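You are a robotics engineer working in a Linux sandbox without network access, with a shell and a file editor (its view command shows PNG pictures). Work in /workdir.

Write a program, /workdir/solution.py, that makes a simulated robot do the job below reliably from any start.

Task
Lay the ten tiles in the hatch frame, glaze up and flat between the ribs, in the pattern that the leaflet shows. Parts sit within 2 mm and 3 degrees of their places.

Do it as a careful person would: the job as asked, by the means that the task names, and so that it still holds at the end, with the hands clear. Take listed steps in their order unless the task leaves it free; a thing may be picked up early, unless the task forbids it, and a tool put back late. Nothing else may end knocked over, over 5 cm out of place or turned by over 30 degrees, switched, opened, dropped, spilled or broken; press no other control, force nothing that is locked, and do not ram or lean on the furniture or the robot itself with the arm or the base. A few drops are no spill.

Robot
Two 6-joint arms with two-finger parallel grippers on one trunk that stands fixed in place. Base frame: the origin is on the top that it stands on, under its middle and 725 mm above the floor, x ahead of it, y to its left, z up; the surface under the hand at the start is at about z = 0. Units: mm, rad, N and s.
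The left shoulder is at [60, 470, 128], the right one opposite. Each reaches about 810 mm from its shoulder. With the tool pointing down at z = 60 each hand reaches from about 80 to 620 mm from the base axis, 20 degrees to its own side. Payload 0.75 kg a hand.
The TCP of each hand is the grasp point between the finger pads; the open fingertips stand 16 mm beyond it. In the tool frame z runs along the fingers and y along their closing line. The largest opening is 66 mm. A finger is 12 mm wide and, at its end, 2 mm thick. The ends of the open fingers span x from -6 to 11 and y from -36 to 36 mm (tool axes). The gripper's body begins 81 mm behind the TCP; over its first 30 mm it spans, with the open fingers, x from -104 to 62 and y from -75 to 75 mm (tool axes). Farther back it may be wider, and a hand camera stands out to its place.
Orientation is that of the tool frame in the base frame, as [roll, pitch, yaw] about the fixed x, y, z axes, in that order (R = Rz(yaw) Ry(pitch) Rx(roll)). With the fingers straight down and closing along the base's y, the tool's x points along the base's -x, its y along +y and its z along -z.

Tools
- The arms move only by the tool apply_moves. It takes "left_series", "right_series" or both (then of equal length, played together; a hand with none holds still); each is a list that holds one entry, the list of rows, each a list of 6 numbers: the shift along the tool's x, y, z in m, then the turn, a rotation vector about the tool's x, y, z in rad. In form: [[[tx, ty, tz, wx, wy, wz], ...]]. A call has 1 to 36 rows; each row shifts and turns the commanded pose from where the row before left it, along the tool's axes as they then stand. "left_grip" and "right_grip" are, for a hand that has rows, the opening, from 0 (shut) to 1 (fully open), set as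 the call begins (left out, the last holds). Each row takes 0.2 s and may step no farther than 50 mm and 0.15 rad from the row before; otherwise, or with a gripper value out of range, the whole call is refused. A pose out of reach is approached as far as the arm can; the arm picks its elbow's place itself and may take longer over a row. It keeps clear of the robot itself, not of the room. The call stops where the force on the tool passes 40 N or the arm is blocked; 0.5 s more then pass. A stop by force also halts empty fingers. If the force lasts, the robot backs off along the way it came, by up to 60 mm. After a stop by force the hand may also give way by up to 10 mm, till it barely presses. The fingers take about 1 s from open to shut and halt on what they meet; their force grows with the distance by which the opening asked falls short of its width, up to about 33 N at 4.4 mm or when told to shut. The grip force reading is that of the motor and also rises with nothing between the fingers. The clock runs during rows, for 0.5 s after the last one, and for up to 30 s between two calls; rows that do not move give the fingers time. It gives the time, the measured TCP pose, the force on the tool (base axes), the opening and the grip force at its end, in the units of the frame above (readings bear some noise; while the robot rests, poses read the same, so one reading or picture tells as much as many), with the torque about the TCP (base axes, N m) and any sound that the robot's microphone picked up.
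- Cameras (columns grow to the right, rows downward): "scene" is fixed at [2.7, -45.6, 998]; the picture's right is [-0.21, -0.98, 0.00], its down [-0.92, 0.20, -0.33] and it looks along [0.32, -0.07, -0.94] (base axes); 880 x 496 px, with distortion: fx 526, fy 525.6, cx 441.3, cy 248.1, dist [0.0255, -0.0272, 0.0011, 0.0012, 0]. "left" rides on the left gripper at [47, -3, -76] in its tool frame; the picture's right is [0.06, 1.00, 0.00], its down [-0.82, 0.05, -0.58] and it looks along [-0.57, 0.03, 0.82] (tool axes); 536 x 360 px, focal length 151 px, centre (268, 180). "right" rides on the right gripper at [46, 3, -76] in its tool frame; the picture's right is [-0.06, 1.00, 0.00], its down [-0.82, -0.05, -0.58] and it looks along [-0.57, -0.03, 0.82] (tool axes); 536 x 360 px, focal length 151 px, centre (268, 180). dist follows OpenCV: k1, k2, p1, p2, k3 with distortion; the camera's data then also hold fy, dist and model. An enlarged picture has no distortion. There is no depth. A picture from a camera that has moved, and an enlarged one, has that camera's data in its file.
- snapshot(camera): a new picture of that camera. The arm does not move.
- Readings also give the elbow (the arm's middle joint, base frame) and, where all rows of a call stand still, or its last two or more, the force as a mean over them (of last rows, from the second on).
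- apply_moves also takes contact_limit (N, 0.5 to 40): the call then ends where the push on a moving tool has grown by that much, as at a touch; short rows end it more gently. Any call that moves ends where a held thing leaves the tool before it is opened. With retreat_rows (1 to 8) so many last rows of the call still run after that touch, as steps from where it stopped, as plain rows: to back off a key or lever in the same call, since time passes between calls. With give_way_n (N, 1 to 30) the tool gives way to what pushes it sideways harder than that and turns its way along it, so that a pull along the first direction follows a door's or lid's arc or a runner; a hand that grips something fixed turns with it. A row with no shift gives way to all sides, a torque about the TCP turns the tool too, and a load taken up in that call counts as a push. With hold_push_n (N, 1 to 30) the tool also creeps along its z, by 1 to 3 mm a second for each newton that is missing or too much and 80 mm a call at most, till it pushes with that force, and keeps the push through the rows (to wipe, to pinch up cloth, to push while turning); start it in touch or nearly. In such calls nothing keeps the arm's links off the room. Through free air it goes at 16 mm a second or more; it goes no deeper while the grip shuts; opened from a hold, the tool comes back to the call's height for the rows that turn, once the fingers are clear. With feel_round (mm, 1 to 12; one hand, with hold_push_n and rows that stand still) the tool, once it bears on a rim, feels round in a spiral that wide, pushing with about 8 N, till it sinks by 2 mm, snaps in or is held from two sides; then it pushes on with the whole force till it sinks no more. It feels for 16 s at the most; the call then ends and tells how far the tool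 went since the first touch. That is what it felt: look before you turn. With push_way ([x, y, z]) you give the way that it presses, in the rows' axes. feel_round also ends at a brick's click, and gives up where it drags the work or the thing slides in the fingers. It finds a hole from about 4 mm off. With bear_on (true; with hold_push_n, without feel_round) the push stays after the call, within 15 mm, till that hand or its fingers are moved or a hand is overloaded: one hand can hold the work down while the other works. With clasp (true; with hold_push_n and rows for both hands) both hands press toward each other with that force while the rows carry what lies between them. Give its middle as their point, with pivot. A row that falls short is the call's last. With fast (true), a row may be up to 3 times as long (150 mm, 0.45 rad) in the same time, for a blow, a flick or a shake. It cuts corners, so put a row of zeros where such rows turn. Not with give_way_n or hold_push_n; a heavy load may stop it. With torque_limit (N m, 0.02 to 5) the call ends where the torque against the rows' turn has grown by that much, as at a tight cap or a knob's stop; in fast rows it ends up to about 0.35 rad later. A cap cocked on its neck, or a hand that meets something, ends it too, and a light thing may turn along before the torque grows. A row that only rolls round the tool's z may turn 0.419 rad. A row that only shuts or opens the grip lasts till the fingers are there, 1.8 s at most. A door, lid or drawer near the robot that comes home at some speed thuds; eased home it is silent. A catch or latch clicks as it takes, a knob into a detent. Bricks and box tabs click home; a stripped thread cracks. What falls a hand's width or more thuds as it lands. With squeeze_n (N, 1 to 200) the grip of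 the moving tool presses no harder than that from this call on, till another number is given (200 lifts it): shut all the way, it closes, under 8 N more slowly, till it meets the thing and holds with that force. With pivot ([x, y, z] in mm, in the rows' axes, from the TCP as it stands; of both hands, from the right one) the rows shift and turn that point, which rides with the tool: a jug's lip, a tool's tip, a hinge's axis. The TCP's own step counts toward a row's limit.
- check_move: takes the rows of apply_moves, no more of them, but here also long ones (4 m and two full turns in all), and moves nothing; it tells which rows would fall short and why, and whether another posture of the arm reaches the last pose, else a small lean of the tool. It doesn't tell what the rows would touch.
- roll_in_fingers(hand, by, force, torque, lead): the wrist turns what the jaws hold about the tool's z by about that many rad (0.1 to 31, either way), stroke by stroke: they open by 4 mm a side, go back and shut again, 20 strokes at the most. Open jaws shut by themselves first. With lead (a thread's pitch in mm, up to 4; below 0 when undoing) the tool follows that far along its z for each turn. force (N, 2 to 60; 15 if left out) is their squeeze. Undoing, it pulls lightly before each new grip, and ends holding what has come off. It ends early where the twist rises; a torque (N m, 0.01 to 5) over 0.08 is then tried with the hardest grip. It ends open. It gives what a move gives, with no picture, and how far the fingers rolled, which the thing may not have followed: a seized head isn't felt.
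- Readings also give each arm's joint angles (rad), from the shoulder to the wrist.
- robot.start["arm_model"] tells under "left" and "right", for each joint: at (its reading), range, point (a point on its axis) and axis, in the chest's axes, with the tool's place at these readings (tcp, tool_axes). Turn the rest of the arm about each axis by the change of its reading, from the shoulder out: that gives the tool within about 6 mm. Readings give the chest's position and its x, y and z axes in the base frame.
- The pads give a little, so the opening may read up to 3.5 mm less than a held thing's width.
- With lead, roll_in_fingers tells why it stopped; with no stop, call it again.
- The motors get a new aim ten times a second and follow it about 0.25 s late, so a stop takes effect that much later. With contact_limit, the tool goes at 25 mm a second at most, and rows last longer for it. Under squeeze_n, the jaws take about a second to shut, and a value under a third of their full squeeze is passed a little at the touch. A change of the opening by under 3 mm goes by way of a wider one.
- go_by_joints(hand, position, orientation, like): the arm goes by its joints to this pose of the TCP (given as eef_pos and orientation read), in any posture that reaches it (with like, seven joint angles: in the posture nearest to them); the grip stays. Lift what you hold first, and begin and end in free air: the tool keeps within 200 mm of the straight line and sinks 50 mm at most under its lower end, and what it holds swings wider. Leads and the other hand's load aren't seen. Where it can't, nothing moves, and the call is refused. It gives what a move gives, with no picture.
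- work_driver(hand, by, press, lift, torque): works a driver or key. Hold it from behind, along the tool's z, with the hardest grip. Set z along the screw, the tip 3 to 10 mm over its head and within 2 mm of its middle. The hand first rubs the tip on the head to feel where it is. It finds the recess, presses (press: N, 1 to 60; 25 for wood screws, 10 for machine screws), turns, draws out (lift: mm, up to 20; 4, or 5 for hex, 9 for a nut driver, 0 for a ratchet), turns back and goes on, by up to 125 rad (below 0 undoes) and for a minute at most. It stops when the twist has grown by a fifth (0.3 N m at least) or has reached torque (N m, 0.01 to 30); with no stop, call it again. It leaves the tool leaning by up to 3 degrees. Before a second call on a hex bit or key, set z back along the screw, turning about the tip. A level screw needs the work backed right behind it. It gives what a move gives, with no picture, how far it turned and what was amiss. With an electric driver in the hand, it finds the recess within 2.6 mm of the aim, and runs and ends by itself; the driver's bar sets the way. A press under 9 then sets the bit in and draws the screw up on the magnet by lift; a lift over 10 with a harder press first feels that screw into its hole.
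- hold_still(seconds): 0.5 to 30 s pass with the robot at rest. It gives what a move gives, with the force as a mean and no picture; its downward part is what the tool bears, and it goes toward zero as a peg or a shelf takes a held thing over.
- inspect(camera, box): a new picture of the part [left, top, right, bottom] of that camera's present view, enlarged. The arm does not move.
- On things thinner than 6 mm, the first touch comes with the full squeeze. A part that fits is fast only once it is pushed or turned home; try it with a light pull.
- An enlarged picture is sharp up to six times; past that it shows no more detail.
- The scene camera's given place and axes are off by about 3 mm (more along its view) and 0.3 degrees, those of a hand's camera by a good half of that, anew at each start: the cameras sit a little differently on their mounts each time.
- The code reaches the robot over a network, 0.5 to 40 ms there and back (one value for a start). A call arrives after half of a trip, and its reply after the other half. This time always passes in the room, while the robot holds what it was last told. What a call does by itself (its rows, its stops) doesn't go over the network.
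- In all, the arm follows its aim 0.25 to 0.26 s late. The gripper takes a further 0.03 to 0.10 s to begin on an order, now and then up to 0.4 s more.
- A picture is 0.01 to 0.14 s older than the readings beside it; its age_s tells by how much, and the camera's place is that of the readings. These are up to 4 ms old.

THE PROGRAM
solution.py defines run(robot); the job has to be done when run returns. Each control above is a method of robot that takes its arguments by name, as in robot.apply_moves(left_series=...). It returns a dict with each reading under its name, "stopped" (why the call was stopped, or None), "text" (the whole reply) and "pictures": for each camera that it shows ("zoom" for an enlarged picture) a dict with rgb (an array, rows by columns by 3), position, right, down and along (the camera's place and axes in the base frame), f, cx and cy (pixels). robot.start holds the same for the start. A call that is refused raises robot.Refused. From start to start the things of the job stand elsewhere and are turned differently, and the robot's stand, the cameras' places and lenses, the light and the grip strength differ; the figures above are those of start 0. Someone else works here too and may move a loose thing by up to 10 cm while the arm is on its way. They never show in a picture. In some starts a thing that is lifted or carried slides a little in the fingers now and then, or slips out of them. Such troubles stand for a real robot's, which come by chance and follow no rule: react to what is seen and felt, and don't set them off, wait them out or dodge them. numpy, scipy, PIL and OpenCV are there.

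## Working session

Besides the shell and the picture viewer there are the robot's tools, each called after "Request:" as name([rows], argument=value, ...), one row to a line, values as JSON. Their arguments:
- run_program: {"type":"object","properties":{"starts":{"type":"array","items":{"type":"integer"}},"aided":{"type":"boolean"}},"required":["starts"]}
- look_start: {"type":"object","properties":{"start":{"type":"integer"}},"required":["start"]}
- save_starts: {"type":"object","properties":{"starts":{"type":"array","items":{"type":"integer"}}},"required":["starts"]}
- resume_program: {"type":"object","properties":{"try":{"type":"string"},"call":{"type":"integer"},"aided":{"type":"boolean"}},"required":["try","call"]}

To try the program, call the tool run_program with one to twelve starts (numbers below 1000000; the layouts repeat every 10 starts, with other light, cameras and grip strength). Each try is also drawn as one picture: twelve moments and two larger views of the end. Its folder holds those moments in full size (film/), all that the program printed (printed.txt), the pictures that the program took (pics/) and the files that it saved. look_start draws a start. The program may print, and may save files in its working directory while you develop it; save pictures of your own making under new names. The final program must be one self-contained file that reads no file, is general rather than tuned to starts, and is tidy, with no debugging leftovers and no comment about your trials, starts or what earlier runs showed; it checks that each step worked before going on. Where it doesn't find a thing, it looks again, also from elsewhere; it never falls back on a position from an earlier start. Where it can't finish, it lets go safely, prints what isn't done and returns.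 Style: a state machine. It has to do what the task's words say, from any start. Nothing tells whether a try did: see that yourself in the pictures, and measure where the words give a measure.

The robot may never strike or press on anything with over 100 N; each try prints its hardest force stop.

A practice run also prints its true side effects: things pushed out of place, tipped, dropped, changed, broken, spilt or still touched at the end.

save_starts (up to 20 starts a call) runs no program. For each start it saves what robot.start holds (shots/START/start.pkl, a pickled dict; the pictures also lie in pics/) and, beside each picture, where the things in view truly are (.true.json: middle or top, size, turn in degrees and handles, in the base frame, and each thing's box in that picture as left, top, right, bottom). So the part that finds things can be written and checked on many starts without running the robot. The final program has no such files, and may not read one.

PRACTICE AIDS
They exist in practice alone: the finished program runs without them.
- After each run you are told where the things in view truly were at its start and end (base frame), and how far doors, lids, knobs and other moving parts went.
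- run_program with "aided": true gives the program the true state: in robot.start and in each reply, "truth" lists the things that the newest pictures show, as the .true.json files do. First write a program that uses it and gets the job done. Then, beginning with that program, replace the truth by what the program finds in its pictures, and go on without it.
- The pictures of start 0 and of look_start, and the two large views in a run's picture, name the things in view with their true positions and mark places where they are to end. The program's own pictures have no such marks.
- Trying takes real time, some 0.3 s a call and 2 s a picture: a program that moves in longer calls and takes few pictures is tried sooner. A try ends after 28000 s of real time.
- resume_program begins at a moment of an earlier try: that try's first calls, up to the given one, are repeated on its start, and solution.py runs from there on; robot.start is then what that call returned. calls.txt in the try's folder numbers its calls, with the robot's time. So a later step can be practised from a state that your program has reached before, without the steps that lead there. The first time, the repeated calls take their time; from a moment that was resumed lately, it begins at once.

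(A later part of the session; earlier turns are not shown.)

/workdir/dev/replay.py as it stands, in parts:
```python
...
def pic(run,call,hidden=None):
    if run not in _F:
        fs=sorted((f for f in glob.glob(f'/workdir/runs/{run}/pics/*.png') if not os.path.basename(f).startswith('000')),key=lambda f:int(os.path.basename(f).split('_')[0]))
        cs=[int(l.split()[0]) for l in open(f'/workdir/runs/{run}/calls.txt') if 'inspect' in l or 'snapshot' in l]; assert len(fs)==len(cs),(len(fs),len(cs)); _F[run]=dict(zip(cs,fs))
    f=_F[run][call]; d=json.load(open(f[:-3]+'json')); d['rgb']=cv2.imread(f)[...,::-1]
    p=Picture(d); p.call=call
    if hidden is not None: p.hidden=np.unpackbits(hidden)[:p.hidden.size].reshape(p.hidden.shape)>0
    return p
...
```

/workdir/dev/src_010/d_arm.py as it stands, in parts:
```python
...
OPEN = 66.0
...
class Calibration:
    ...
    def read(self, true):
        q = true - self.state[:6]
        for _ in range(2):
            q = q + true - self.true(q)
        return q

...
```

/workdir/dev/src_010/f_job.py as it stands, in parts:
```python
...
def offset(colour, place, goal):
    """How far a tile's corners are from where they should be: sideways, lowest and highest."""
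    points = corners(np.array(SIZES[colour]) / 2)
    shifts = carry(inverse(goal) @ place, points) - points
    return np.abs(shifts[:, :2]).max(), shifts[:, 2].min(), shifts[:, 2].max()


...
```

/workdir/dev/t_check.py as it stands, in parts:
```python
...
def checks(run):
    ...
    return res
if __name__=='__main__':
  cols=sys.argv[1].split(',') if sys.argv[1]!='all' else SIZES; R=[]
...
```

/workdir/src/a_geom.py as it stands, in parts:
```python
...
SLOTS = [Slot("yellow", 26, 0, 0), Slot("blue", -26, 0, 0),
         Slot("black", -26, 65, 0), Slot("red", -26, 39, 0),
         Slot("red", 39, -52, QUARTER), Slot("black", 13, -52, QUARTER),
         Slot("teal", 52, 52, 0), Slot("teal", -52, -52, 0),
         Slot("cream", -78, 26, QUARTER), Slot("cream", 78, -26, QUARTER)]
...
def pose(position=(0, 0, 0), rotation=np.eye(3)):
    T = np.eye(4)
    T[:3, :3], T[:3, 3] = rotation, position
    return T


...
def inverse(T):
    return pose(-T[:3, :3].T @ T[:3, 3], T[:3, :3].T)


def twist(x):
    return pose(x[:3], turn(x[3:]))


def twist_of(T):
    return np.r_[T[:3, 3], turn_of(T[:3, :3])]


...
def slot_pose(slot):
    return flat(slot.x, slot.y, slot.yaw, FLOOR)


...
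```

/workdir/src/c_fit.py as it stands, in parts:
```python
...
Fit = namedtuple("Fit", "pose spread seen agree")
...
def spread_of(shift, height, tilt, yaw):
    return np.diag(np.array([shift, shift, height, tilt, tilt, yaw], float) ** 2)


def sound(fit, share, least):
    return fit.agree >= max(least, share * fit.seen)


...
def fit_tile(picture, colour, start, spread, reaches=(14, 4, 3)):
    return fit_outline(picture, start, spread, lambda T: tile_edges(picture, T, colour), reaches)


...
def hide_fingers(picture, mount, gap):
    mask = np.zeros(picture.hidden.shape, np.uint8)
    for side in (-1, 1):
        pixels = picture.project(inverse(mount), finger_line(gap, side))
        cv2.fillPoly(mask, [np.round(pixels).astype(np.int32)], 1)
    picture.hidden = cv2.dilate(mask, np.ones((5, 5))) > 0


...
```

View /workdir/v/a.png

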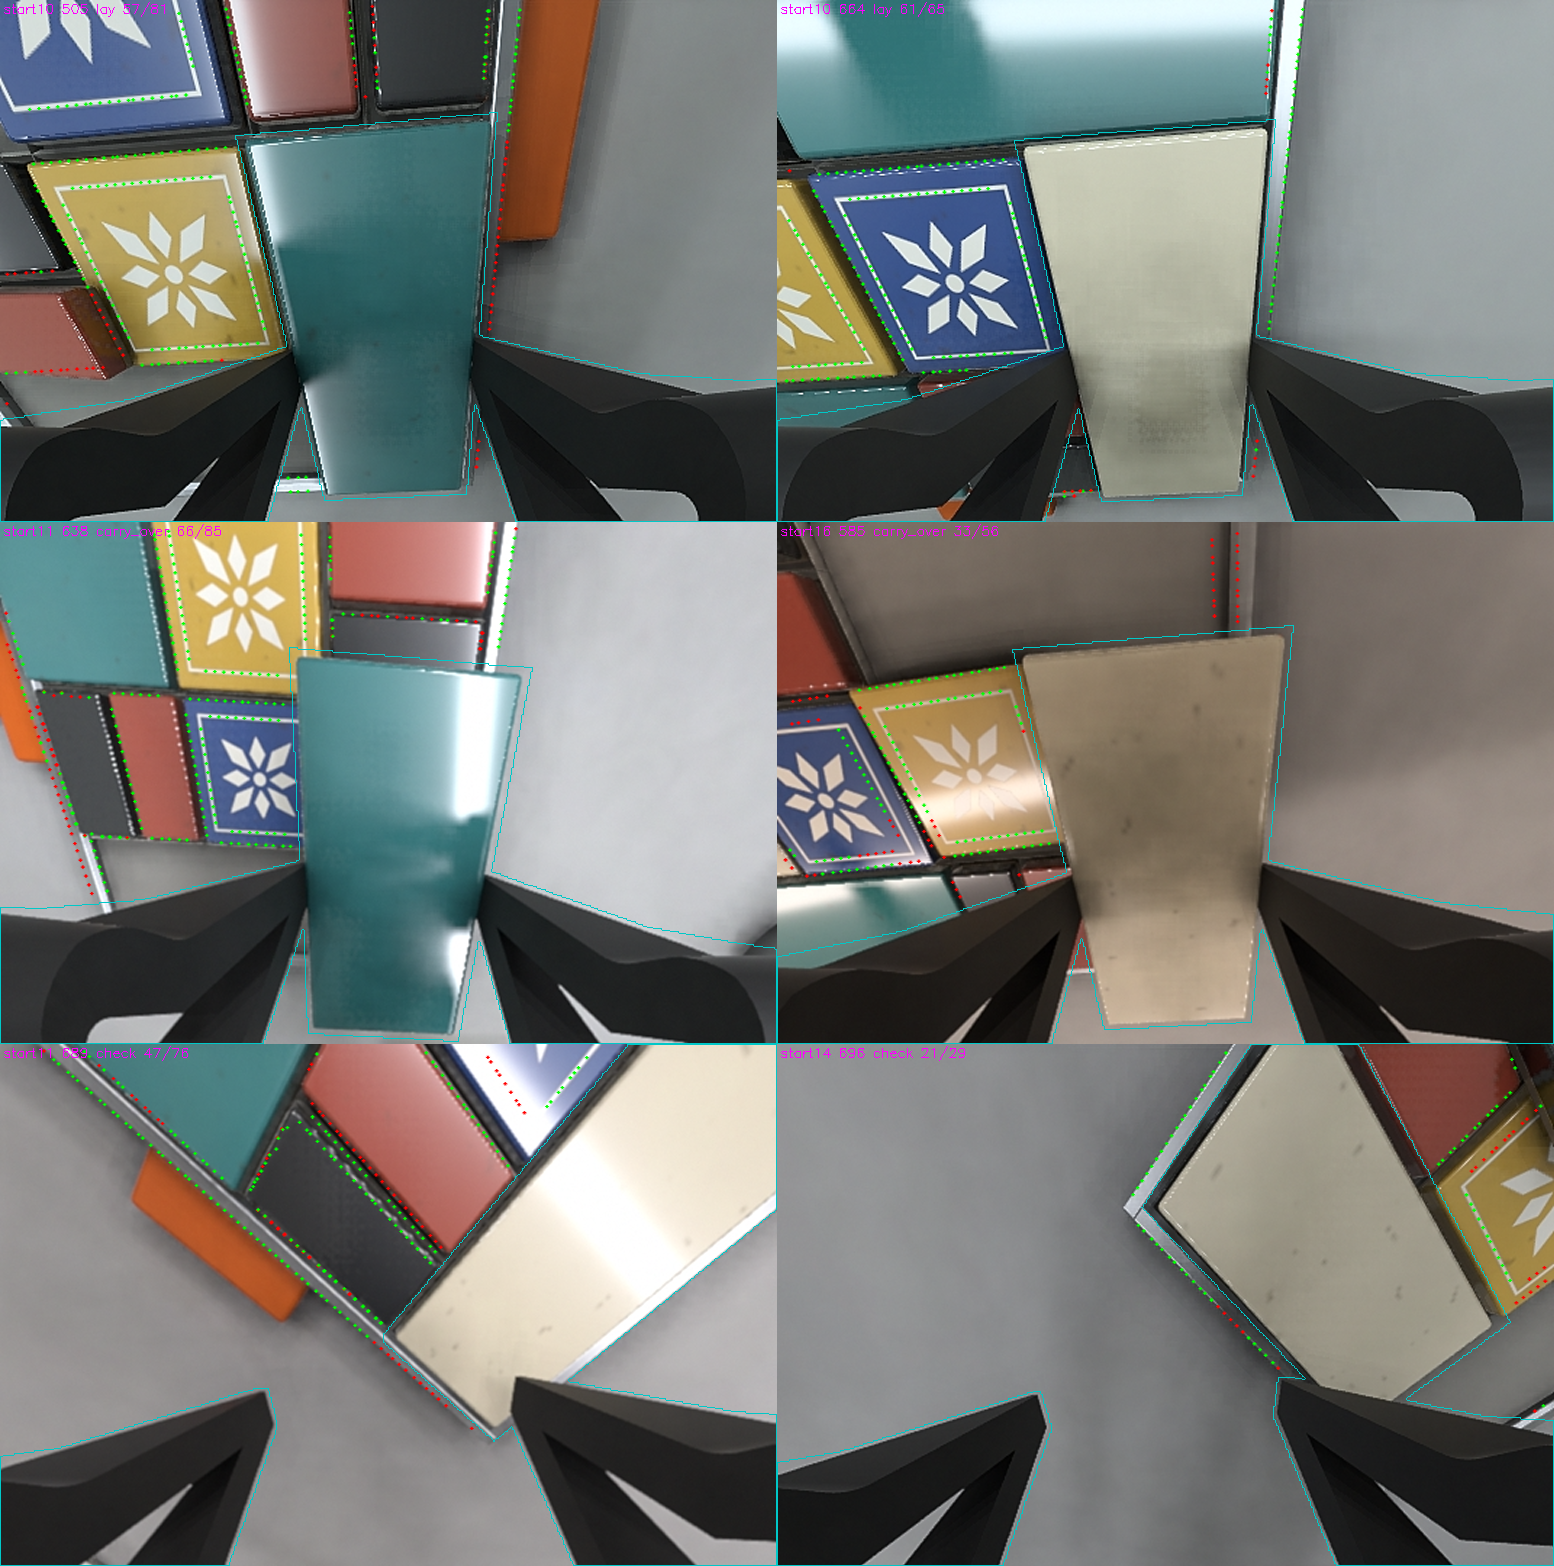

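```bash
cd /workdir/dev; python3 - <<'E'
s=open('t_check.py').read()
a=s.index("if __name__")
s=s[:a]+'''def adj(T):
    R=T[:3,:3].T; return np.block([[R,R@np.cross(np.eye(3),T[:3,3]).T],[0*R,R]])
def verdict(run,col,views,infl=4,prior=(2,2,.1,.04),floor=(.15,.15,.002,.002)):
    slot=SLOTS[views[0][0]['slot']]; goal=slot_pose(slot); place,spread=goal,spread_of(*prior); txt=''; n=0
    for v in views:
        f=Fit(*v[0]['fit'])
        if not sound(f,.6,18): f=max((Fit(*e['fit']) for e in v),key=merit)
        p=pic(run,v[0]['call']); hide_fingers(p,v[0]['mount'],OPEN); txt+=' F%3d/%3d'%(f.agree,f.seen)
        if not sound(f,.6,18): txt+=' '*9; continue
        both=spread+infl*adj(place)@f.spread@adj(place).T+spread_of(*floor); fit=fit_tile(p,col,f.pose@place,both); txt+=' T%3d/%3d'%(fit.agree,fit.seen)
        if sound(fit,.55,10):
            gain=spread@np.linalg.inv(both); place=place@twist(gain@twist_of(inverse(f.pose@place)@fit.pose)); spread=spread-gain@(both-fit.spread)@gain.T; n+=1
    return (n,*offset(col,place,goal)),txt
if __name__=='__main__':
  C=[(run,*c) for run in sys.argv[1:] for c in checks(run)]
  for infl,prior in((0,(2,2,.1,.04)),(4,(2,2,.1,.04)),(9,(2,2,.1,.04)),(4,(1.5,1.2,.06,.025))):
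    print(infl,prior); R=[]
    for run,call,col,tilt,z,views in C:
        r,txt=verdict(run,col,views,infl,prior); ok=(tilt,z)==(0,18); R.append((ok,*r))
        if not ok or infl==4 and prior[0]<2 and (r[3]>1.5 or r[1]>1.6 or r[0]<2): print('  ',run[-2:],call,'%6s'%col,'ok    ' if ok else 'R%2d/%d'%(tilt,z),txt,'n %d off %.1f %.1f %.1f'%r)
    R=np.array(R); k=R[:,0]>0; print('  seated n2 %.2f'%(R[k,1]==2).mean(),'off',np.percentile(R[k,2],[50,75,90,97]),'high',np.percentile(R[k,4],[50,75,90,97]),'pass %.2f'%((R[k,1]==2)&(R[k,2]<1.3)&(R[k,4]<1)).mean())
'''
open('t_check.py','w').write(s)
E
time python3 t_check.py 010_start10 010_start11 010_start14 010_start16
```

```text
0 (2, 2, 0.1, 0.04)
   10 343    red R 4/21  F164/176 T 34/ 34 F 88/ 90 T 25/ 27 n 2 off 1.8 -0.8 3.6
   10 396    red R13/29  F 48/ 51 T 19/ 34 F173/203 T 15/ 25 n 2 off 1.6 -3.1 8.7
   10 605   teal R 2/22  F 25/ 37 T 50/ 50 F130/167 T 65/ 91 n 2 off 2.8 -2.0 6.8
   11 357  black R 9/21  F189/195 T 38/ 41 F 42/ 44 T 15/ 33 n 1 off 1.3 0.8 5.8
   11 474    red R 3/21  F 44/ 44 T 31/ 31 F169/175 T 27/ 30 n 2 off 1.4 -0.3 2.4
   11 771  cream R 4/21  F 25/ 36 T 53/ 54 F 78/ 99 T 90/ 90 n 2 off 1.5 -0.2 3.0
   14 319    red R 3/21  F154/164 T 28/ 28 F 70/ 70 T 28/ 29 n 2 off 1.2 0.3 2.0
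   14 387  black R13/29  F172/182 T 18/ 32 F 51/ 56 T 25/ 39 n 2 off 1.5 0.6 9.6
   14 396  black R14/30  F154/176 T 17/ 31 F 50/ 55 T 19/ 38 n 1 off 1.0 -0.8 3.0
   14 406  black R16/31  F151/174 T 20/ 32 F 52/ 57 T 12/ 39 n 1 off 1.2 -0.8 3.3
   14 416  black R21/36  F150/174 T 20/ 32 F 53/ 56 T 17/ 36 n 1 off 1.5 -0.7 1.7
   14 569   teal R 2/22  F 24/ 34 T 60/ 60 F140/183 T 93/ 94 n 2 off 1.8 -1.2 1.7
   14 637  cream R 4/21  F 51/ 84 T 90/ 95 F 39/ 45 T 39/ 70 n 2 off 1.3 1.3 3.1
   16 534  cream R 2/22  F 27/ 35 T 52/ 56 F116/144 T 98/ 98 n 2 off 1.5 -1.2 4.5
   16 543  cream R 1/20  F 28/ 32 T 52/ 57 F116/151 T 98/ 98 n 2 off 0.3 -0.8 3.1
  seated n2 0.96 off [0.6 0.8 1.  1.4] high [0.5 1.  1.5 2. ] pass 0.70
4 (2, 2, 0.1, 0.04)
   10 343    red R 4/21  F164/176 T 34/ 34 F 88/ 90 T 25/ 27 n 2 off 1.8 -1.0 3.5
   10 396    red R13/29  F 48/ 51 T 19/ 34 F173/203 T 27/ 27 n 2 off 7.2 -2.7 9.6
   10 605   teal R 2/22  F 25/ 37 T 50/ 50 F130/167 T 84/ 91 n 2 off 2.2 -1.0 4.9
   11 357  black R 9/21  F189/195 T 38/ 41 F 42/ 44 T 23/ 33 n 2 off 1.2 0.8 4.0
   11 474    red R 3/21  F 44/ 44 T 31/ 31 F169/175 T 27/ 30 n 2 off 1.4 -0.5 2.5
   11 771  cream R 4/21  F 25/ 36 T 53/ 54 F 78/ 99 T 90/ 90 n 2 off 1.6 -0.2 2.6
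   14 319    red R 3/21  F154/164 T 28/ 28 F 70/ 70 T 28/ 29 n 2 off 1.2 0.2 1.9
   14 387  black R13/29  F172/182 T 18/ 32 F 51/ 56 T 25/ 39 n 2 off 1.6 0.3 9.4
   14 396  black R14/30  F154/176 T 18/ 31 F 50/ 55 T 20/ 39 n 1 off 1.0 -0.9 3.0
   14 406  black R16/31  F151/174 T 20/ 32 F 52/ 57 T 14/ 36 n 1 off 1.2 -0.8 3.3
   14 416  black R21/36  F150/174 T 19/ 32 F 53/ 56 T 17/ 36 n 1 off 1.4 -0.7 1.6
   14 569   teal R 2/22  F 24/ 34 T 60/ 60 F140/183 T 93/ 94 n 2 off 1.7 -0.8 2.1
   14 637  cream R 4/21  F 51/ 84 T 90/ 95 F 39/ 45 T 69/ 69 n 2 off 0.8 -0.7 3.7
   16 534  cream R 2/22  F 27/ 35 T 52/ 56 F116/144 T 98/ 98 n 2 off 1.6 -0.7 4.5
   16 543  cream R 1/20  F 28/ 32 T 52/ 57 F116/151 T 98/ 98 n 2 off 0.4 -0.6 3.3
  seated n2 0.97 off [0.7 0.9 1.2 1.5] high [0.5 1.  1.5 1.8] pass 0.70
9 (2, 2, 0.1, 0.04)
   10 343    red R 4/21  F164/176 T 34/ 34 F 88/ 90 T 24/ 26 n 2 off 1.8 -1.1 3.5
   10 396    red R13/29  F 48/ 51 T 19/ 34 F173/203 T 27/ 27 n 2 off 7.0 -3.1 9.2
   10 605   teal R 2/22  F 25/ 37 T 50/ 50 F130/167 T 85/ 91 n 2 off 2.1 -0.9 4.6
   11 357  black R 9/21  F189/195 T 38/ 41 F 42/ 44 T 23/ 33 n 2 off 1.1 1.1 4.1
   11 474    red R 3/21  F 44/ 44 T 31/ 31 F169/175 T 29/ 30 n 2 off 1.5 -0.4 2.3
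   11 771  cream R 4/21  F 25/ 36 T 53/ 54 F 78/ 99 T 90/ 90 n 2 off 1.5 -0.3 2.4
   14 319    red R 3/21  F154/164 T 28/ 28 F 70/ 70 T 28/ 29 n 2 off 1.3 0.1 1.8
   14 387  black R13/29  F172/182 T 18/ 32 F 51/ 56 T 25/ 39 n 2 off 1.6 0.2 9.2
   14 396  black R14/30  F154/176 T 17/ 31 F 50/ 55 T 22/ 39 n 2 off 1.2 -0.3 8.5
   14 406  black R16/31  F151/174 T 20/ 32 F 52/ 57 T 13/ 36 n 1 off 1.2 -0.8 3.3
   14 416  black R21/36  F150/174 T 19/ 32 F 53/ 56 T 18/ 36 n 1 off 1.4 -0.6 1.6
   14 569   teal R 2/22  F 24/ 34 T 60/ 60 F140/183 T 93/ 94 n 2 off 1.7 -0.7 2.1
   14 637  cream R 4/21  F 51/ 84 T 90/ 95 F 39/ 45 T 69/ 69 n 2 off 0.8 -0.8 3.6
   16 534  cream R 2/22  F 27/ 35 T 52/ 56 F116/144 T 98/ 98 n 2 off 1.6 -0.7 4.3
   16 543  cream R 1/20  F 28/ 32 T 52/ 57 F116/151 T 98/ 98 n 2 off 0.4 -0.7 3.2
  seated n2 0.97 off [0.7 0.9 1.1 1.5] high [0.5 1.  1.5 2. ] pass 0.70
4 (1.5, 1.2, 0.06, 0.025)
   10 343    red R 4/21  F164/176 T 34/ 34 F 88/ 90 T 25/ 27 n 2 off 1.8 -0.9 3.3
   10 396    red R13/29  F 48/ 51 T 19/ 34 F173/203 T 16/ 26 n 2 off 1.3 -2.9 7.7
   10 605   teal R 2/22  F 25/ 37 T 50/ 50 F130/167 T 84/ 91 n 2 off 2.2 -1.2 4.6
   10 633   teal ok      F 29/ 38 T 68/ 70 F142/178 T 84/ 93 n 2 off 1.9 -0.2 0.4
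   10 643   teal ok      F 29/ 40 T 68/ 69 F142/177 T 85/ 94 n 2 off 2.1 -0.3 1.0
   11 357  black R 9/21  F189/195 T 37/ 40 F 42/ 44 T 25/ 34 n 2 off 1.8 -0.1 2.6
   11 474    red R 3/21  F 44/ 44 T 31/ 31 F169/175 T 27/ 30 n 2 off 1.5 -0.3 2.2
   11 544  black ok      F 76/ 84 T 22/ 31 F207/210 T 36/ 43 n 2 off 0.7 0.6 1.7
   11 771  cream R 4/21  F 25/ 36 T 53/ 54 F 78/ 99 T 90/ 90 n 2 off 1.5 -0.3 2.3
   14 199  black ok      F 71/ 75 T 31/ 38 F186/192 T 16/ 29 n 2 off 1.6 -1.9 2.4
   14 319    red R 3/21  F154/164 T 28/ 28 F 70/ 70 T 28/ 29 n 2 off 1.2 0.2 1.8
   14 387  black R13/29  F172/182 T 20/ 32 F 51/ 56 T 13/ 37 n 1 off 1.7 -0.8 2.3
   14 396  black R14/30  F154/176 T 16/ 31 F 50/ 55 T 22/ 37 n 1 off 3.0 -3.3 4.0
   14 406  black R16/31  F151/174 T 18/ 32 F 52/ 57 T 14/ 36 n 1 off 1.4 -1.1 2.4
   14 416  black R21/36  F150/174 T 21/ 31 F 53/ 56 T 18/ 36 n 1 off 0.8 0.1 0.8
   14 426  black ok      F154/176 T 17/ 32 F 45/ 54 T 22/ 38 n 1 off 2.7 -1.9 0.8
   14 569   teal R 2/22  F 24/ 34 T 60/ 60 F140/183 T 93/ 94 n 2 off 1.7 -0.8 2.1
   14 637  cream R 4/21  F 51/ 84 T 90/ 95 F 39/ 45 T 69/ 69 n 2 off 0.8 -0.8 3.5
   14 734  cream ok      F 93/131 T 63/ 64 F 15/ 27          n 1 off 0.6 -0.5 0.6
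   16 280  black ok      F156/194 T 23/ 30 F 37/ 42 T 30/ 40 n 2 off 0.7 -0.2 1.7
   16 314  black ok      F156/188 T 29/ 33 F 33/ 38 T 29/ 40 n 2 off 1.0 -0.7 1.5
   16 534  cream R 2/22  F 27/ 35 T 52/ 57 F116/144 T 98/ 98 n 2 off 1.6 -0.8 4.2
   16 543  cream R 1/20  F 28/ 32 T 53/ 57 F116/151 T 98/ 98 n 2 off 0.4 -0.8 3.1
  seated n2 0.98 off [0.7 0.9 1.1 1.6] high [0.4 0.8 1.2 1.5] pass 0.77
real	0m57.156s
user	1m51.862s
sys	0m0.906s
```

```bash
cd /workdir; ls -la src dev; wc -l src/*; cat src/a_geom.py src/b_find.py
```

```text
dev:
total 176
drwxr-xr-x  3 agent agent  4096 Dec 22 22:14 .
drwxr-xr-x 10 agent agent  4096 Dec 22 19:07 ..
-rw-r--r--  1 agent agent  1177 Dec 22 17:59 an1.py
-rw-r--r--  1 agent agent   705 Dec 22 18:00 an2.py
-rw-r--r--  1 agent agent  1683 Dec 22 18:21 an3.py
-rw-r--r--  1 agent agent   556 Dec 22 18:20 an4.py
-rw-r--r--  1 agent agent  1904 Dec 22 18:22 an5.py
-rw-r--r--  1 agent agent  1441 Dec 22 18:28 an6.py
-rw-r--r--  1 agent agent  1449 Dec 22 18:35 an7.py
-rw-r--r--  1 agent agent  2144 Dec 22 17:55 base.py
-rw-r--r--  1 agent agent   804 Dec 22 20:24 brief.py
-rwxr-xr-x  1 agent agent   188 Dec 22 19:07 build.sh
-rw-r--r--  1 agent agent  1090 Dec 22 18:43 data.py
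-rw-r--r--  1 agent agent  1810 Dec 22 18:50 exp_ctl.py
-rw-r--r--  1 agent agent   370 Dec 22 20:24 exp_off.py
-rw-r--r--  1 agent agent 11634 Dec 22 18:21 fit0.py
-rw-r--r--  1 agent agent  4540 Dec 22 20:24 foot.py
-rw-r--r--  1 agent agent  1609 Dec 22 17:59 kin.py
-rw-r--r--  1 agent agent  1025 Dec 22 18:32 leaf.py
-rw-r--r--  1 agent agent  1366 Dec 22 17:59 plot.py
-rw-r--r--  1 agent agent  2604 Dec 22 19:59 replay.py
drwxr-xr-x  2 agent agent  4096 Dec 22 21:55 src_010
-rw-r--r--  1 agent agent  1321 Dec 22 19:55 st1.py
-rw-r--r--  1 agent agent  1403 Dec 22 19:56 st2.py
-rw-r--r--  1 agent agent  1697 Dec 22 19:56 st3.py
-rw-r--r--  1 agent agent  1659 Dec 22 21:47 story.py
-rw-r--r--  1 agent agent   705 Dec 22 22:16 t.py
-rw-r--r--  1 agent agent  4895 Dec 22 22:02 t2.py
-rw-r--r--  1 agent agent   477 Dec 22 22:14 t3.py
-rw-r--r--  1 agent agent  2194 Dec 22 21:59 t_black.py
-rw-r--r--  1 agent agent  2318 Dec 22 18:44 t_cal.py
-rw-r--r--  1 agent agent  2249 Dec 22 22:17 t_check.py
-rw-r--r--  1 agent agent  3331 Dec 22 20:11 t_drive.py
-rw-r--r--  1 agent agent  1572 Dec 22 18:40 t_find.py
-rw-r--r--  1 agent agent   663 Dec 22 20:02 t_fing.py
-rw-r--r--  1 agent agent  2498 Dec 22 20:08 t_frame.py
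-rw-r--r--  1 agent agent  1457 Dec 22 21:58 t_held.py
-rw-r--r--  1 agent agent  1692 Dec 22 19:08 t_plan.py
-rw-r--r--  1 agent agent  1530 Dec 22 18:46 t_res.py
-rw-r--r--  1 agent agent  1423 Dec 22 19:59 t_tile.py

src:
total 96
drwxr-xr-x  2 agent agent  4096 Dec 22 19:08 .
drwxr-xr-x 10 agent agent  4096 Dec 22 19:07 ..
-rw-r--r--  1 agent agent  5878 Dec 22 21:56 a_geom.py
-rw-r--r--  1 agent agent  7768 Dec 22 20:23 b_find.py
-rw-r--r--  1 agent agent 15872 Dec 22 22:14 c_fit.py
-rw-r--r--  1 agent agent 17168 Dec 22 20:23 d_arm.py
-rw-r--r--  1 agent agent  9296 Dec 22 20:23 e_plan.py
-rw-r--r--  1 agent agent 22383 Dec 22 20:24 f_job.py
  168 src/a_geom.py
  137 src/b_find.py
  327 src/c_fit.py
  355 src/d_arm.py
  178 src/e_plan.py
  469 src/f_job.py
 1634 total
"""Lays ten tiles in the hatch frame in the leaflet's pattern.

The scene camera tells roughly where things lie. Every grasp and every release is then aimed with
the hand's own camera, by fitting the known outlines of tile, frame and fingers to its pictures.
Units: mm, rad, s. Poses are 4 x 4 matrices; a twist is [shift, rotation vector].
"""
from collections import namedtuple
from copy import copy
from itertools import product

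import cv2
import numpy as np
from scipy.ndimage import gaussian_filter1d, grey_opening, maximum_filter1d
from scipy.spatial.transform import Rotation

# ---------------------------------------------------------------- the job

# Tile and frame axes: origin under the middle, x along the long side, z up.
# The frame's y points to its orange tab.
THICK = 10.0
SIZES = {"yellow": (49, 49), "blue": (49, 49), "black": (49, 23), "red": (49, 23),
         "teal": (101, 49), "cream": (101, 49)}
ROUNDING = 1.45  # of a tile's top edges
BORDER = 5.05  # from a square tile's side to its white line
FLOOR, RIDGE, RIM = 8.4, 12.0, 13.4
CREST, WALL = 11.0, 11.7  # heights of a rib's light line, and of the top of the rim's inner wall
INNER = (103.1, 77.1)
OUTER = (109.0, 83.0)
RIBS = [((-52, -26), (-52, 78)), ((0, -78), (0, 78)), ((52, -78), (52, 26)),
        ((26, -78), (26, -26)), ((-52, 26), (104, 26)), ((-104, -26), (52, -26)),
        ((-52, 52), (0, 52))]

# The places, in the leaflet's order.
Slot = namedtuple("Slot", "colour x y yaw")
QUARTER = np.pi / 2
SLOTS = [Slot("yellow", 26, 0, 0), Slot("blue", -26, 0, 0),
         Slot("black", -26, 65, 0), Slot("red", -26, 39, 0),
         Slot("red", 39, -52, QUARTER), Slot("black", 13, -52, QUARTER),
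         Slot("teal", 52, 52, 0), Slot("teal", -52, -52, 0),
         Slot("cream", -78, 26, QUARTER), Slot("cream", 78, -26, QUARTER)]


# ---------------------------------------------------------------- poses

def turn(vector):
    return Rotation.from_rotvec(vector).as_matrix()


def turn_of(matrix):
    return Rotation.from_matrix(matrix).as_rotvec()


def pose(position=(0, 0, 0), rotation=np.eye(3)):
    T = np.eye(4)
    T[:3, :3], T[:3, 3] = rotation, position
    return T


def flat(x, y, yaw, z=0.0):
    return pose((x, y, z), turn((0, 0, yaw)))


def raised(T, height):
    return pose((0, 0, height)) @ T


def inverse(T):
    return pose(-T[:3, :3].T @ T[:3, 3], T[:3, :3].T)


def twist(x):
    return pose(x[:3], turn(x[3:]))


def twist_of(T):
    return np.r_[T[:3, 3], turn_of(T[:3, :3])]


def carry(T, points):
    return np.asarray(points, float) @ T[:3, :3].T + T[:3, 3]


def yaw_of(T):
    return np.arctan2(T[1, 0], T[0, 0])


def wrapped(angle):
    return (angle + np.pi) % (2 * np.pi) - np.pi


def level(T, z=0.0):
    return flat(*T[:2, 3], yaw_of(T), z)


def apart(A, B):
    """Distance of two poses, seen from above."""
    return np.linalg.norm(A[:2, 3] - B[:2, 3])


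def slot_pose(slot):
    return flat(slot.x, slot.y, slot.yaw, FLOOR)


def corners(half, z=0.0):
    return np.array([[a * half[0], b * half[1], z] for a, b in ((-1, -1), (1, -1), (1, 1), (-1, 1))])


def outline(half, z=0.0):
    points = corners(half, z)
    return list(zip(points, np.roll(points, -1, 0)))


def along(segments, step, inset=0.0):
    """Evenly spaced points on line segments, with the segments' directions."""
    points, ways = [], []
    for a, b in segments:
        a, b = np.array(a, float), np.array(b, float)
        way = (b - a) / np.linalg.norm(b - a)
        a, b = a + inset * way, b - inset * way
        count = max(1, round(np.linalg.norm(b - a) / step))
        points += [a + (b - a) * (k + 0.5) / count for k in range(count)]
        ways += [way] * count
    return np.array(points), np.array(ways)


# ---------------------------------------------------------------- pictures

class Picture:
    """A picture with its lens. `hidden` marks the pixels that the fingers cover."""

    def __init__(self, data):
        self.rgb = np.asarray(data["rgb"], np.float32)
        self.f = np.array([data["f"], data.get("fy", data["f"])])
        self.centre = np.array([data["cx"], data["cy"]]) - 0.5
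        self.dist = data.get("dist")
        u, _, vt = np.linalg.svd(np.array([data["right"], data["down"], data["along"]]).T)
        self.place = pose(data["position"], u @ vt)
        self.hidden = np.zeros(self.rgb.shape[:2], bool)

    def grey(self):
        """The colour of the light: that of the picture's least coloured parts."""
        light = (self.rgb[::5, ::5].reshape(-1, 3) / 255) ** 2.2
        light = light[(light.min(1) > 0.04) & (light.max(1) < 0.9)]
        shares, grey = light / light.mean(1, keepdims=True), np.ones(3)
        for limit in (0.3, 0.15, 0.08):
            near = shares[np.abs(shares - grey).max(1) < limit]
            grey = np.median(near, 0) if len(near) else grey
        return grey

    def project(self, T, points):
        """Pixels of the points of a thing whose pose in the camera's axes is T."""
        X = carry(T, points)
        u = np.clip(X[..., :2] / np.maximum(X[..., 2:], 1.0), -8, 8)
        if self.dist is not None:
            k1, k2, p1, p2, k3 = self.dist
            x, y = u[..., 0], u[..., 1]
            r2 = x * x + y * y
            held = np.minimum(r2, 1.5)
            gain = 1 + held * (k1 + held * (k2 + held * k3))
            u = np.stack([x * gain + 2 * p1 * x * y + p2 * (r2 + 2 * x * x),
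                          y * gain + 2 * p2 * x * y + p1 * (r2 + 2 * y * y)], -1)
        return u * self.f + self.centre

    def sample(self, pixels):
        """Colours at a 2-d array of pixels; NaN where nothing is seen."""
        image = np.where(self.hidden[..., None], np.float32(np.nan), self.rgb)
        return cv2.remap(image, pixels.astype(np.float32), None, cv2.INTER_LINEAR,
                         borderMode=cv2.BORDER_CONSTANT, borderValue=(np.nan,) * 3)


# ---------------------------------------------------------------- finding things roughly

TABLE = (60, 630, -720, 720)  # the part of the table that is searched: x from, to, y from, to
# Hue, its allowance and the range of saturation, of the log colour against the table's grey.
HUES = {"teal": (179, 25, 0.2, 9), "blue": (116, 28, 0.1, 9), "red": (-13, 15, 0.22, 9),
        "yellow": (-75, 20, 0.19, 9), "cream": (-75, 30, 0.06, 0.26), "orange": (-45, 14, 0.4, 9)}


class Plan:
    """A picture redrawn as a map of the table, seen from straight above."""

    def __init__(self, picture, camera, area=TABLE, step=2.0, height=8.0):
        self.origin, self.step = np.array([area[0], area[2]]), step
        self.camera, self.height = camera, height
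        x, y = np.meshgrid(np.arange(area[0], area[1], step), np.arange(area[2], area[3], step))
        points = np.dstack([x, y, np.full_like(x, height)])
        rgb = picture.sample(picture.project(inverse(camera), points))
        self.seen = np.isfinite(rgb[..., 0]) & (carry(inverse(camera), points)[..., 2] > 20)
        self.log = np.log(np.nan_to_num(rgb) + 2)
        known = self.log[self.seen]
        if len(known):
            bright = known.mean(1)
            self.log -= np.median(known[bright >= np.percentile(bright, 35)], 0)
        smooth = cv2.GaussianBlur(self.log, (0, 0), 0.8)
        red, blue = smooth[..., 0] - smooth[..., 1], smooth[..., 2] - smooth[..., 1]
        self.hue, self.saturation = np.degrees(np.arctan2(blue, red)), np.hypot(red, blue)
        self.value = smooth.mean(2)

    def mask(self, colour):
        if colour == "black":
            return self.seen & (self.value < -0.55) & (self.saturation < 0.2)
        hue, allowance, low, high = HUES[colour]
        return (self.seen & (np.abs((self.hue - hue + 180) % 360 - 180) < allowance)
                & (self.saturation > low) & (self.saturation < high)
                & (self.value > (-0.05 if colour == "cream" else -1.2)))

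    def at(self, layer, points):
        cells = np.round((points[:, :2] - self.origin) / self.step).astype(int)
        cells = np.clip(cells, 0, np.array(layer.shape[1::-1]) - 1)
        return layer[cells[:, 1], cells[:, 0]]

    def patches(self, colour):
        """Pose, size and fullness of the rectangles round the patches of one colour."""
        mask = self.mask(colour).astype(np.uint8)
        brush = np.ones((int(5 / self.step) | 1,) * 2, np.uint8)
        if colour in ("blue", "yellow"):
            mask = cv2.morphologyEx(mask, cv2.MORPH_CLOSE, brush, iterations=2)
        mask = cv2.morphologyEx(mask, cv2.MORPH_OPEN, brush)
        for contour in cv2.findContours(mask, cv2.RETR_EXTERNAL, cv2.CHAIN_APPROX_SIMPLE)[0]:
            centre, size, angle = cv2.minAreaRect(contour)
            if min(size) * self.step > 6:
                yaw = np.radians(angle + (90 if size[0] < size[1] else 0))
                yield (flat(*(self.origin + self.step * np.array(centre)), yaw),
                       self.step * (np.sort(size)[::-1] + 1),
                       cv2.contourArea(contour) / (size[0] * size[1]))

    def tiles(self, colour, slack=1.0):
        """Poses of the tiles of one colour that are seen whole, the likeliest first."""
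        size, found = np.array(SIZES[colour]), []
        for place, extent, fullness in self.patches(colour):
            excess, flank = extent - size - 2, 6 * apart(place, self.camera) / self.camera[2, 3]
            misfit = np.abs(excess - np.clip(excess, 0, flank)) / (5 + 0.09 * size) / slack
            if misfit.max() > 1 or fullness < 0.68:
                continue
            ring = carry(place, along(outline(extent / 2 + 7), 5)[0])
            light = self.at(self.seen, ring) & (self.at(self.value, ring) > -0.5)
            if light.mean() > (0.8 if colour == "black" else 0.5):
                found.append((misfit.sum() + 4 * (2 - fullness - light.mean()), place))
        return [place for _, place in sorted(found, key=lambda entry: entry[0])]

    def share(self, colour, place):
        """How much of a tile at `place` would show its colour, of all that is seen of it."""
        points = carry(place, np.vstack([along(outline(np.array(SIZES[colour]) * k), 4)[0] for k in (0.2, 0.4)]))
        return self.at(self.mask(colour), points).sum() / max(8, self.at(self.seen, points).sum())

    def guesses(self, colour, known):
        """Poses at which a tile best covers what shows of its colour, apart from the `known` tiles.
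        This also finds one that gleams, is cut off or lies against others."""
        def box(tile, place, margin):
            points = carry(place, corners(np.array(SIZES[tile]) / 2 + margin))[:, :2]
            return np.round(points / self.step).astype(np.int32)

        layer = np.where(self.seen, self.mask(colour), 0.3).astype(np.float32)
        for other, place in known:
            if other == colour:
                cv2.fillConvexPoly(layer, box(other, pose((*-self.origin, 0)) @ place, 2), 0.2)
        reach, scores = int(70 / self.step), []
        yaws = np.arange(24) * np.pi / 24
        for yaw in yaws:
            inner, outer = (cv2.fillConvexPoly(np.zeros((2 * reach + 1,) * 2, np.float32),
                                               box(colour, flat(0, 0, yaw), margin) + reach, 1) for margin in (0, 9))
            scores.append(cv2.filter2D(layer, -1, inner / inner.sum() - (outer - inner) / (outer - inner).sum()))
        best, found = np.max(scores, 0), []
        while best.max() > 0.33 and len(found) < 3:
            row, column = np.unravel_index(best.argmax(), best.shape)
            yaw = yaws[np.argmax([score[row, column] for score in scores])]
            found.append(flat(*(self.origin + self.step * np.array([column, row])), yaw, self.height - THICK))
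            cv2.circle(best, (int(column), int(row)), int(0.6 * SIZES[colour][0] / self.step), 0, -1)
        return found

    def frame(self):
        """The frame's pose, from its orange tab and the straight edges that go with it."""
        field = edge_field(self.log, ~self.seen, 0.7)
        points, ways = along(frame_lines(), 8)
        shifts = np.mgrid[-15:16:3, -15:16:3].reshape(2, -1).T
        best, best_score = None, 0.3
        for tab, extent, _ in self.patches("orange"):
            if not 20 < extent[0] < 70 or extent[1] > 35:
                continue
            for yaw in np.radians(np.arange(0, 360, 2)):
                if abs(np.cos(yaw - yaw_of(tab))) < 0.8:
                    continue
                place = flat(*tab[:2, 3], yaw) @ pose((0, -OUTER[1] - 9, 0))
                spots = (carry(place, points)[:, :2] + shifts[:, None]).reshape(-1, 2)
                twice = 2 * (yaw + np.arctan2(ways[:, 1], ways[:, 0]))
                scores = -(self.at(field, spots).reshape(len(shifts), -1, 2)
                           * np.c_[np.cos(twice), np.sin(twice)]).sum(2).mean(1)
                if scores.max() > best_score:
                    best, best_score = pose((*shifts[scores.argmax()], 0)) @ place, scores.max()
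        return best


def frame_lines():
    ribs = [((*a, RIDGE - 1.5), (*b, RIDGE - 1.5)) for a, b in RIBS]
    return ribs + outline(np.add(INNER, OUTER) / 2, RIM - 1)


def edge_field(log, hidden, blur):
    """For each pixel, the doubled direction across its edge, of length 0 (none) to 1 (clear)."""
    smooth = cv2.GaussianBlur(log, (0, 0), blur)
    gx, gy = cv2.Sobel(smooth, cv2.CV_32F, 1, 0) / 8, cv2.Sobel(smooth, cv2.CV_32F, 0, 1) / 8
    xx, yy, xy = (gx * gx).mean(2), (gy * gy).mean(2), (gx * gy).mean(2)
    field = np.dstack([xx - yy, 2 * xy]) / (xx + yy + 0.012 ** 2)[..., None]
    field[cv2.dilate(hidden.astype(np.uint8), np.ones((5, 5))) > 0] = 0
    return cv2.GaussianBlur(field, (0, 0), 1.2)
```

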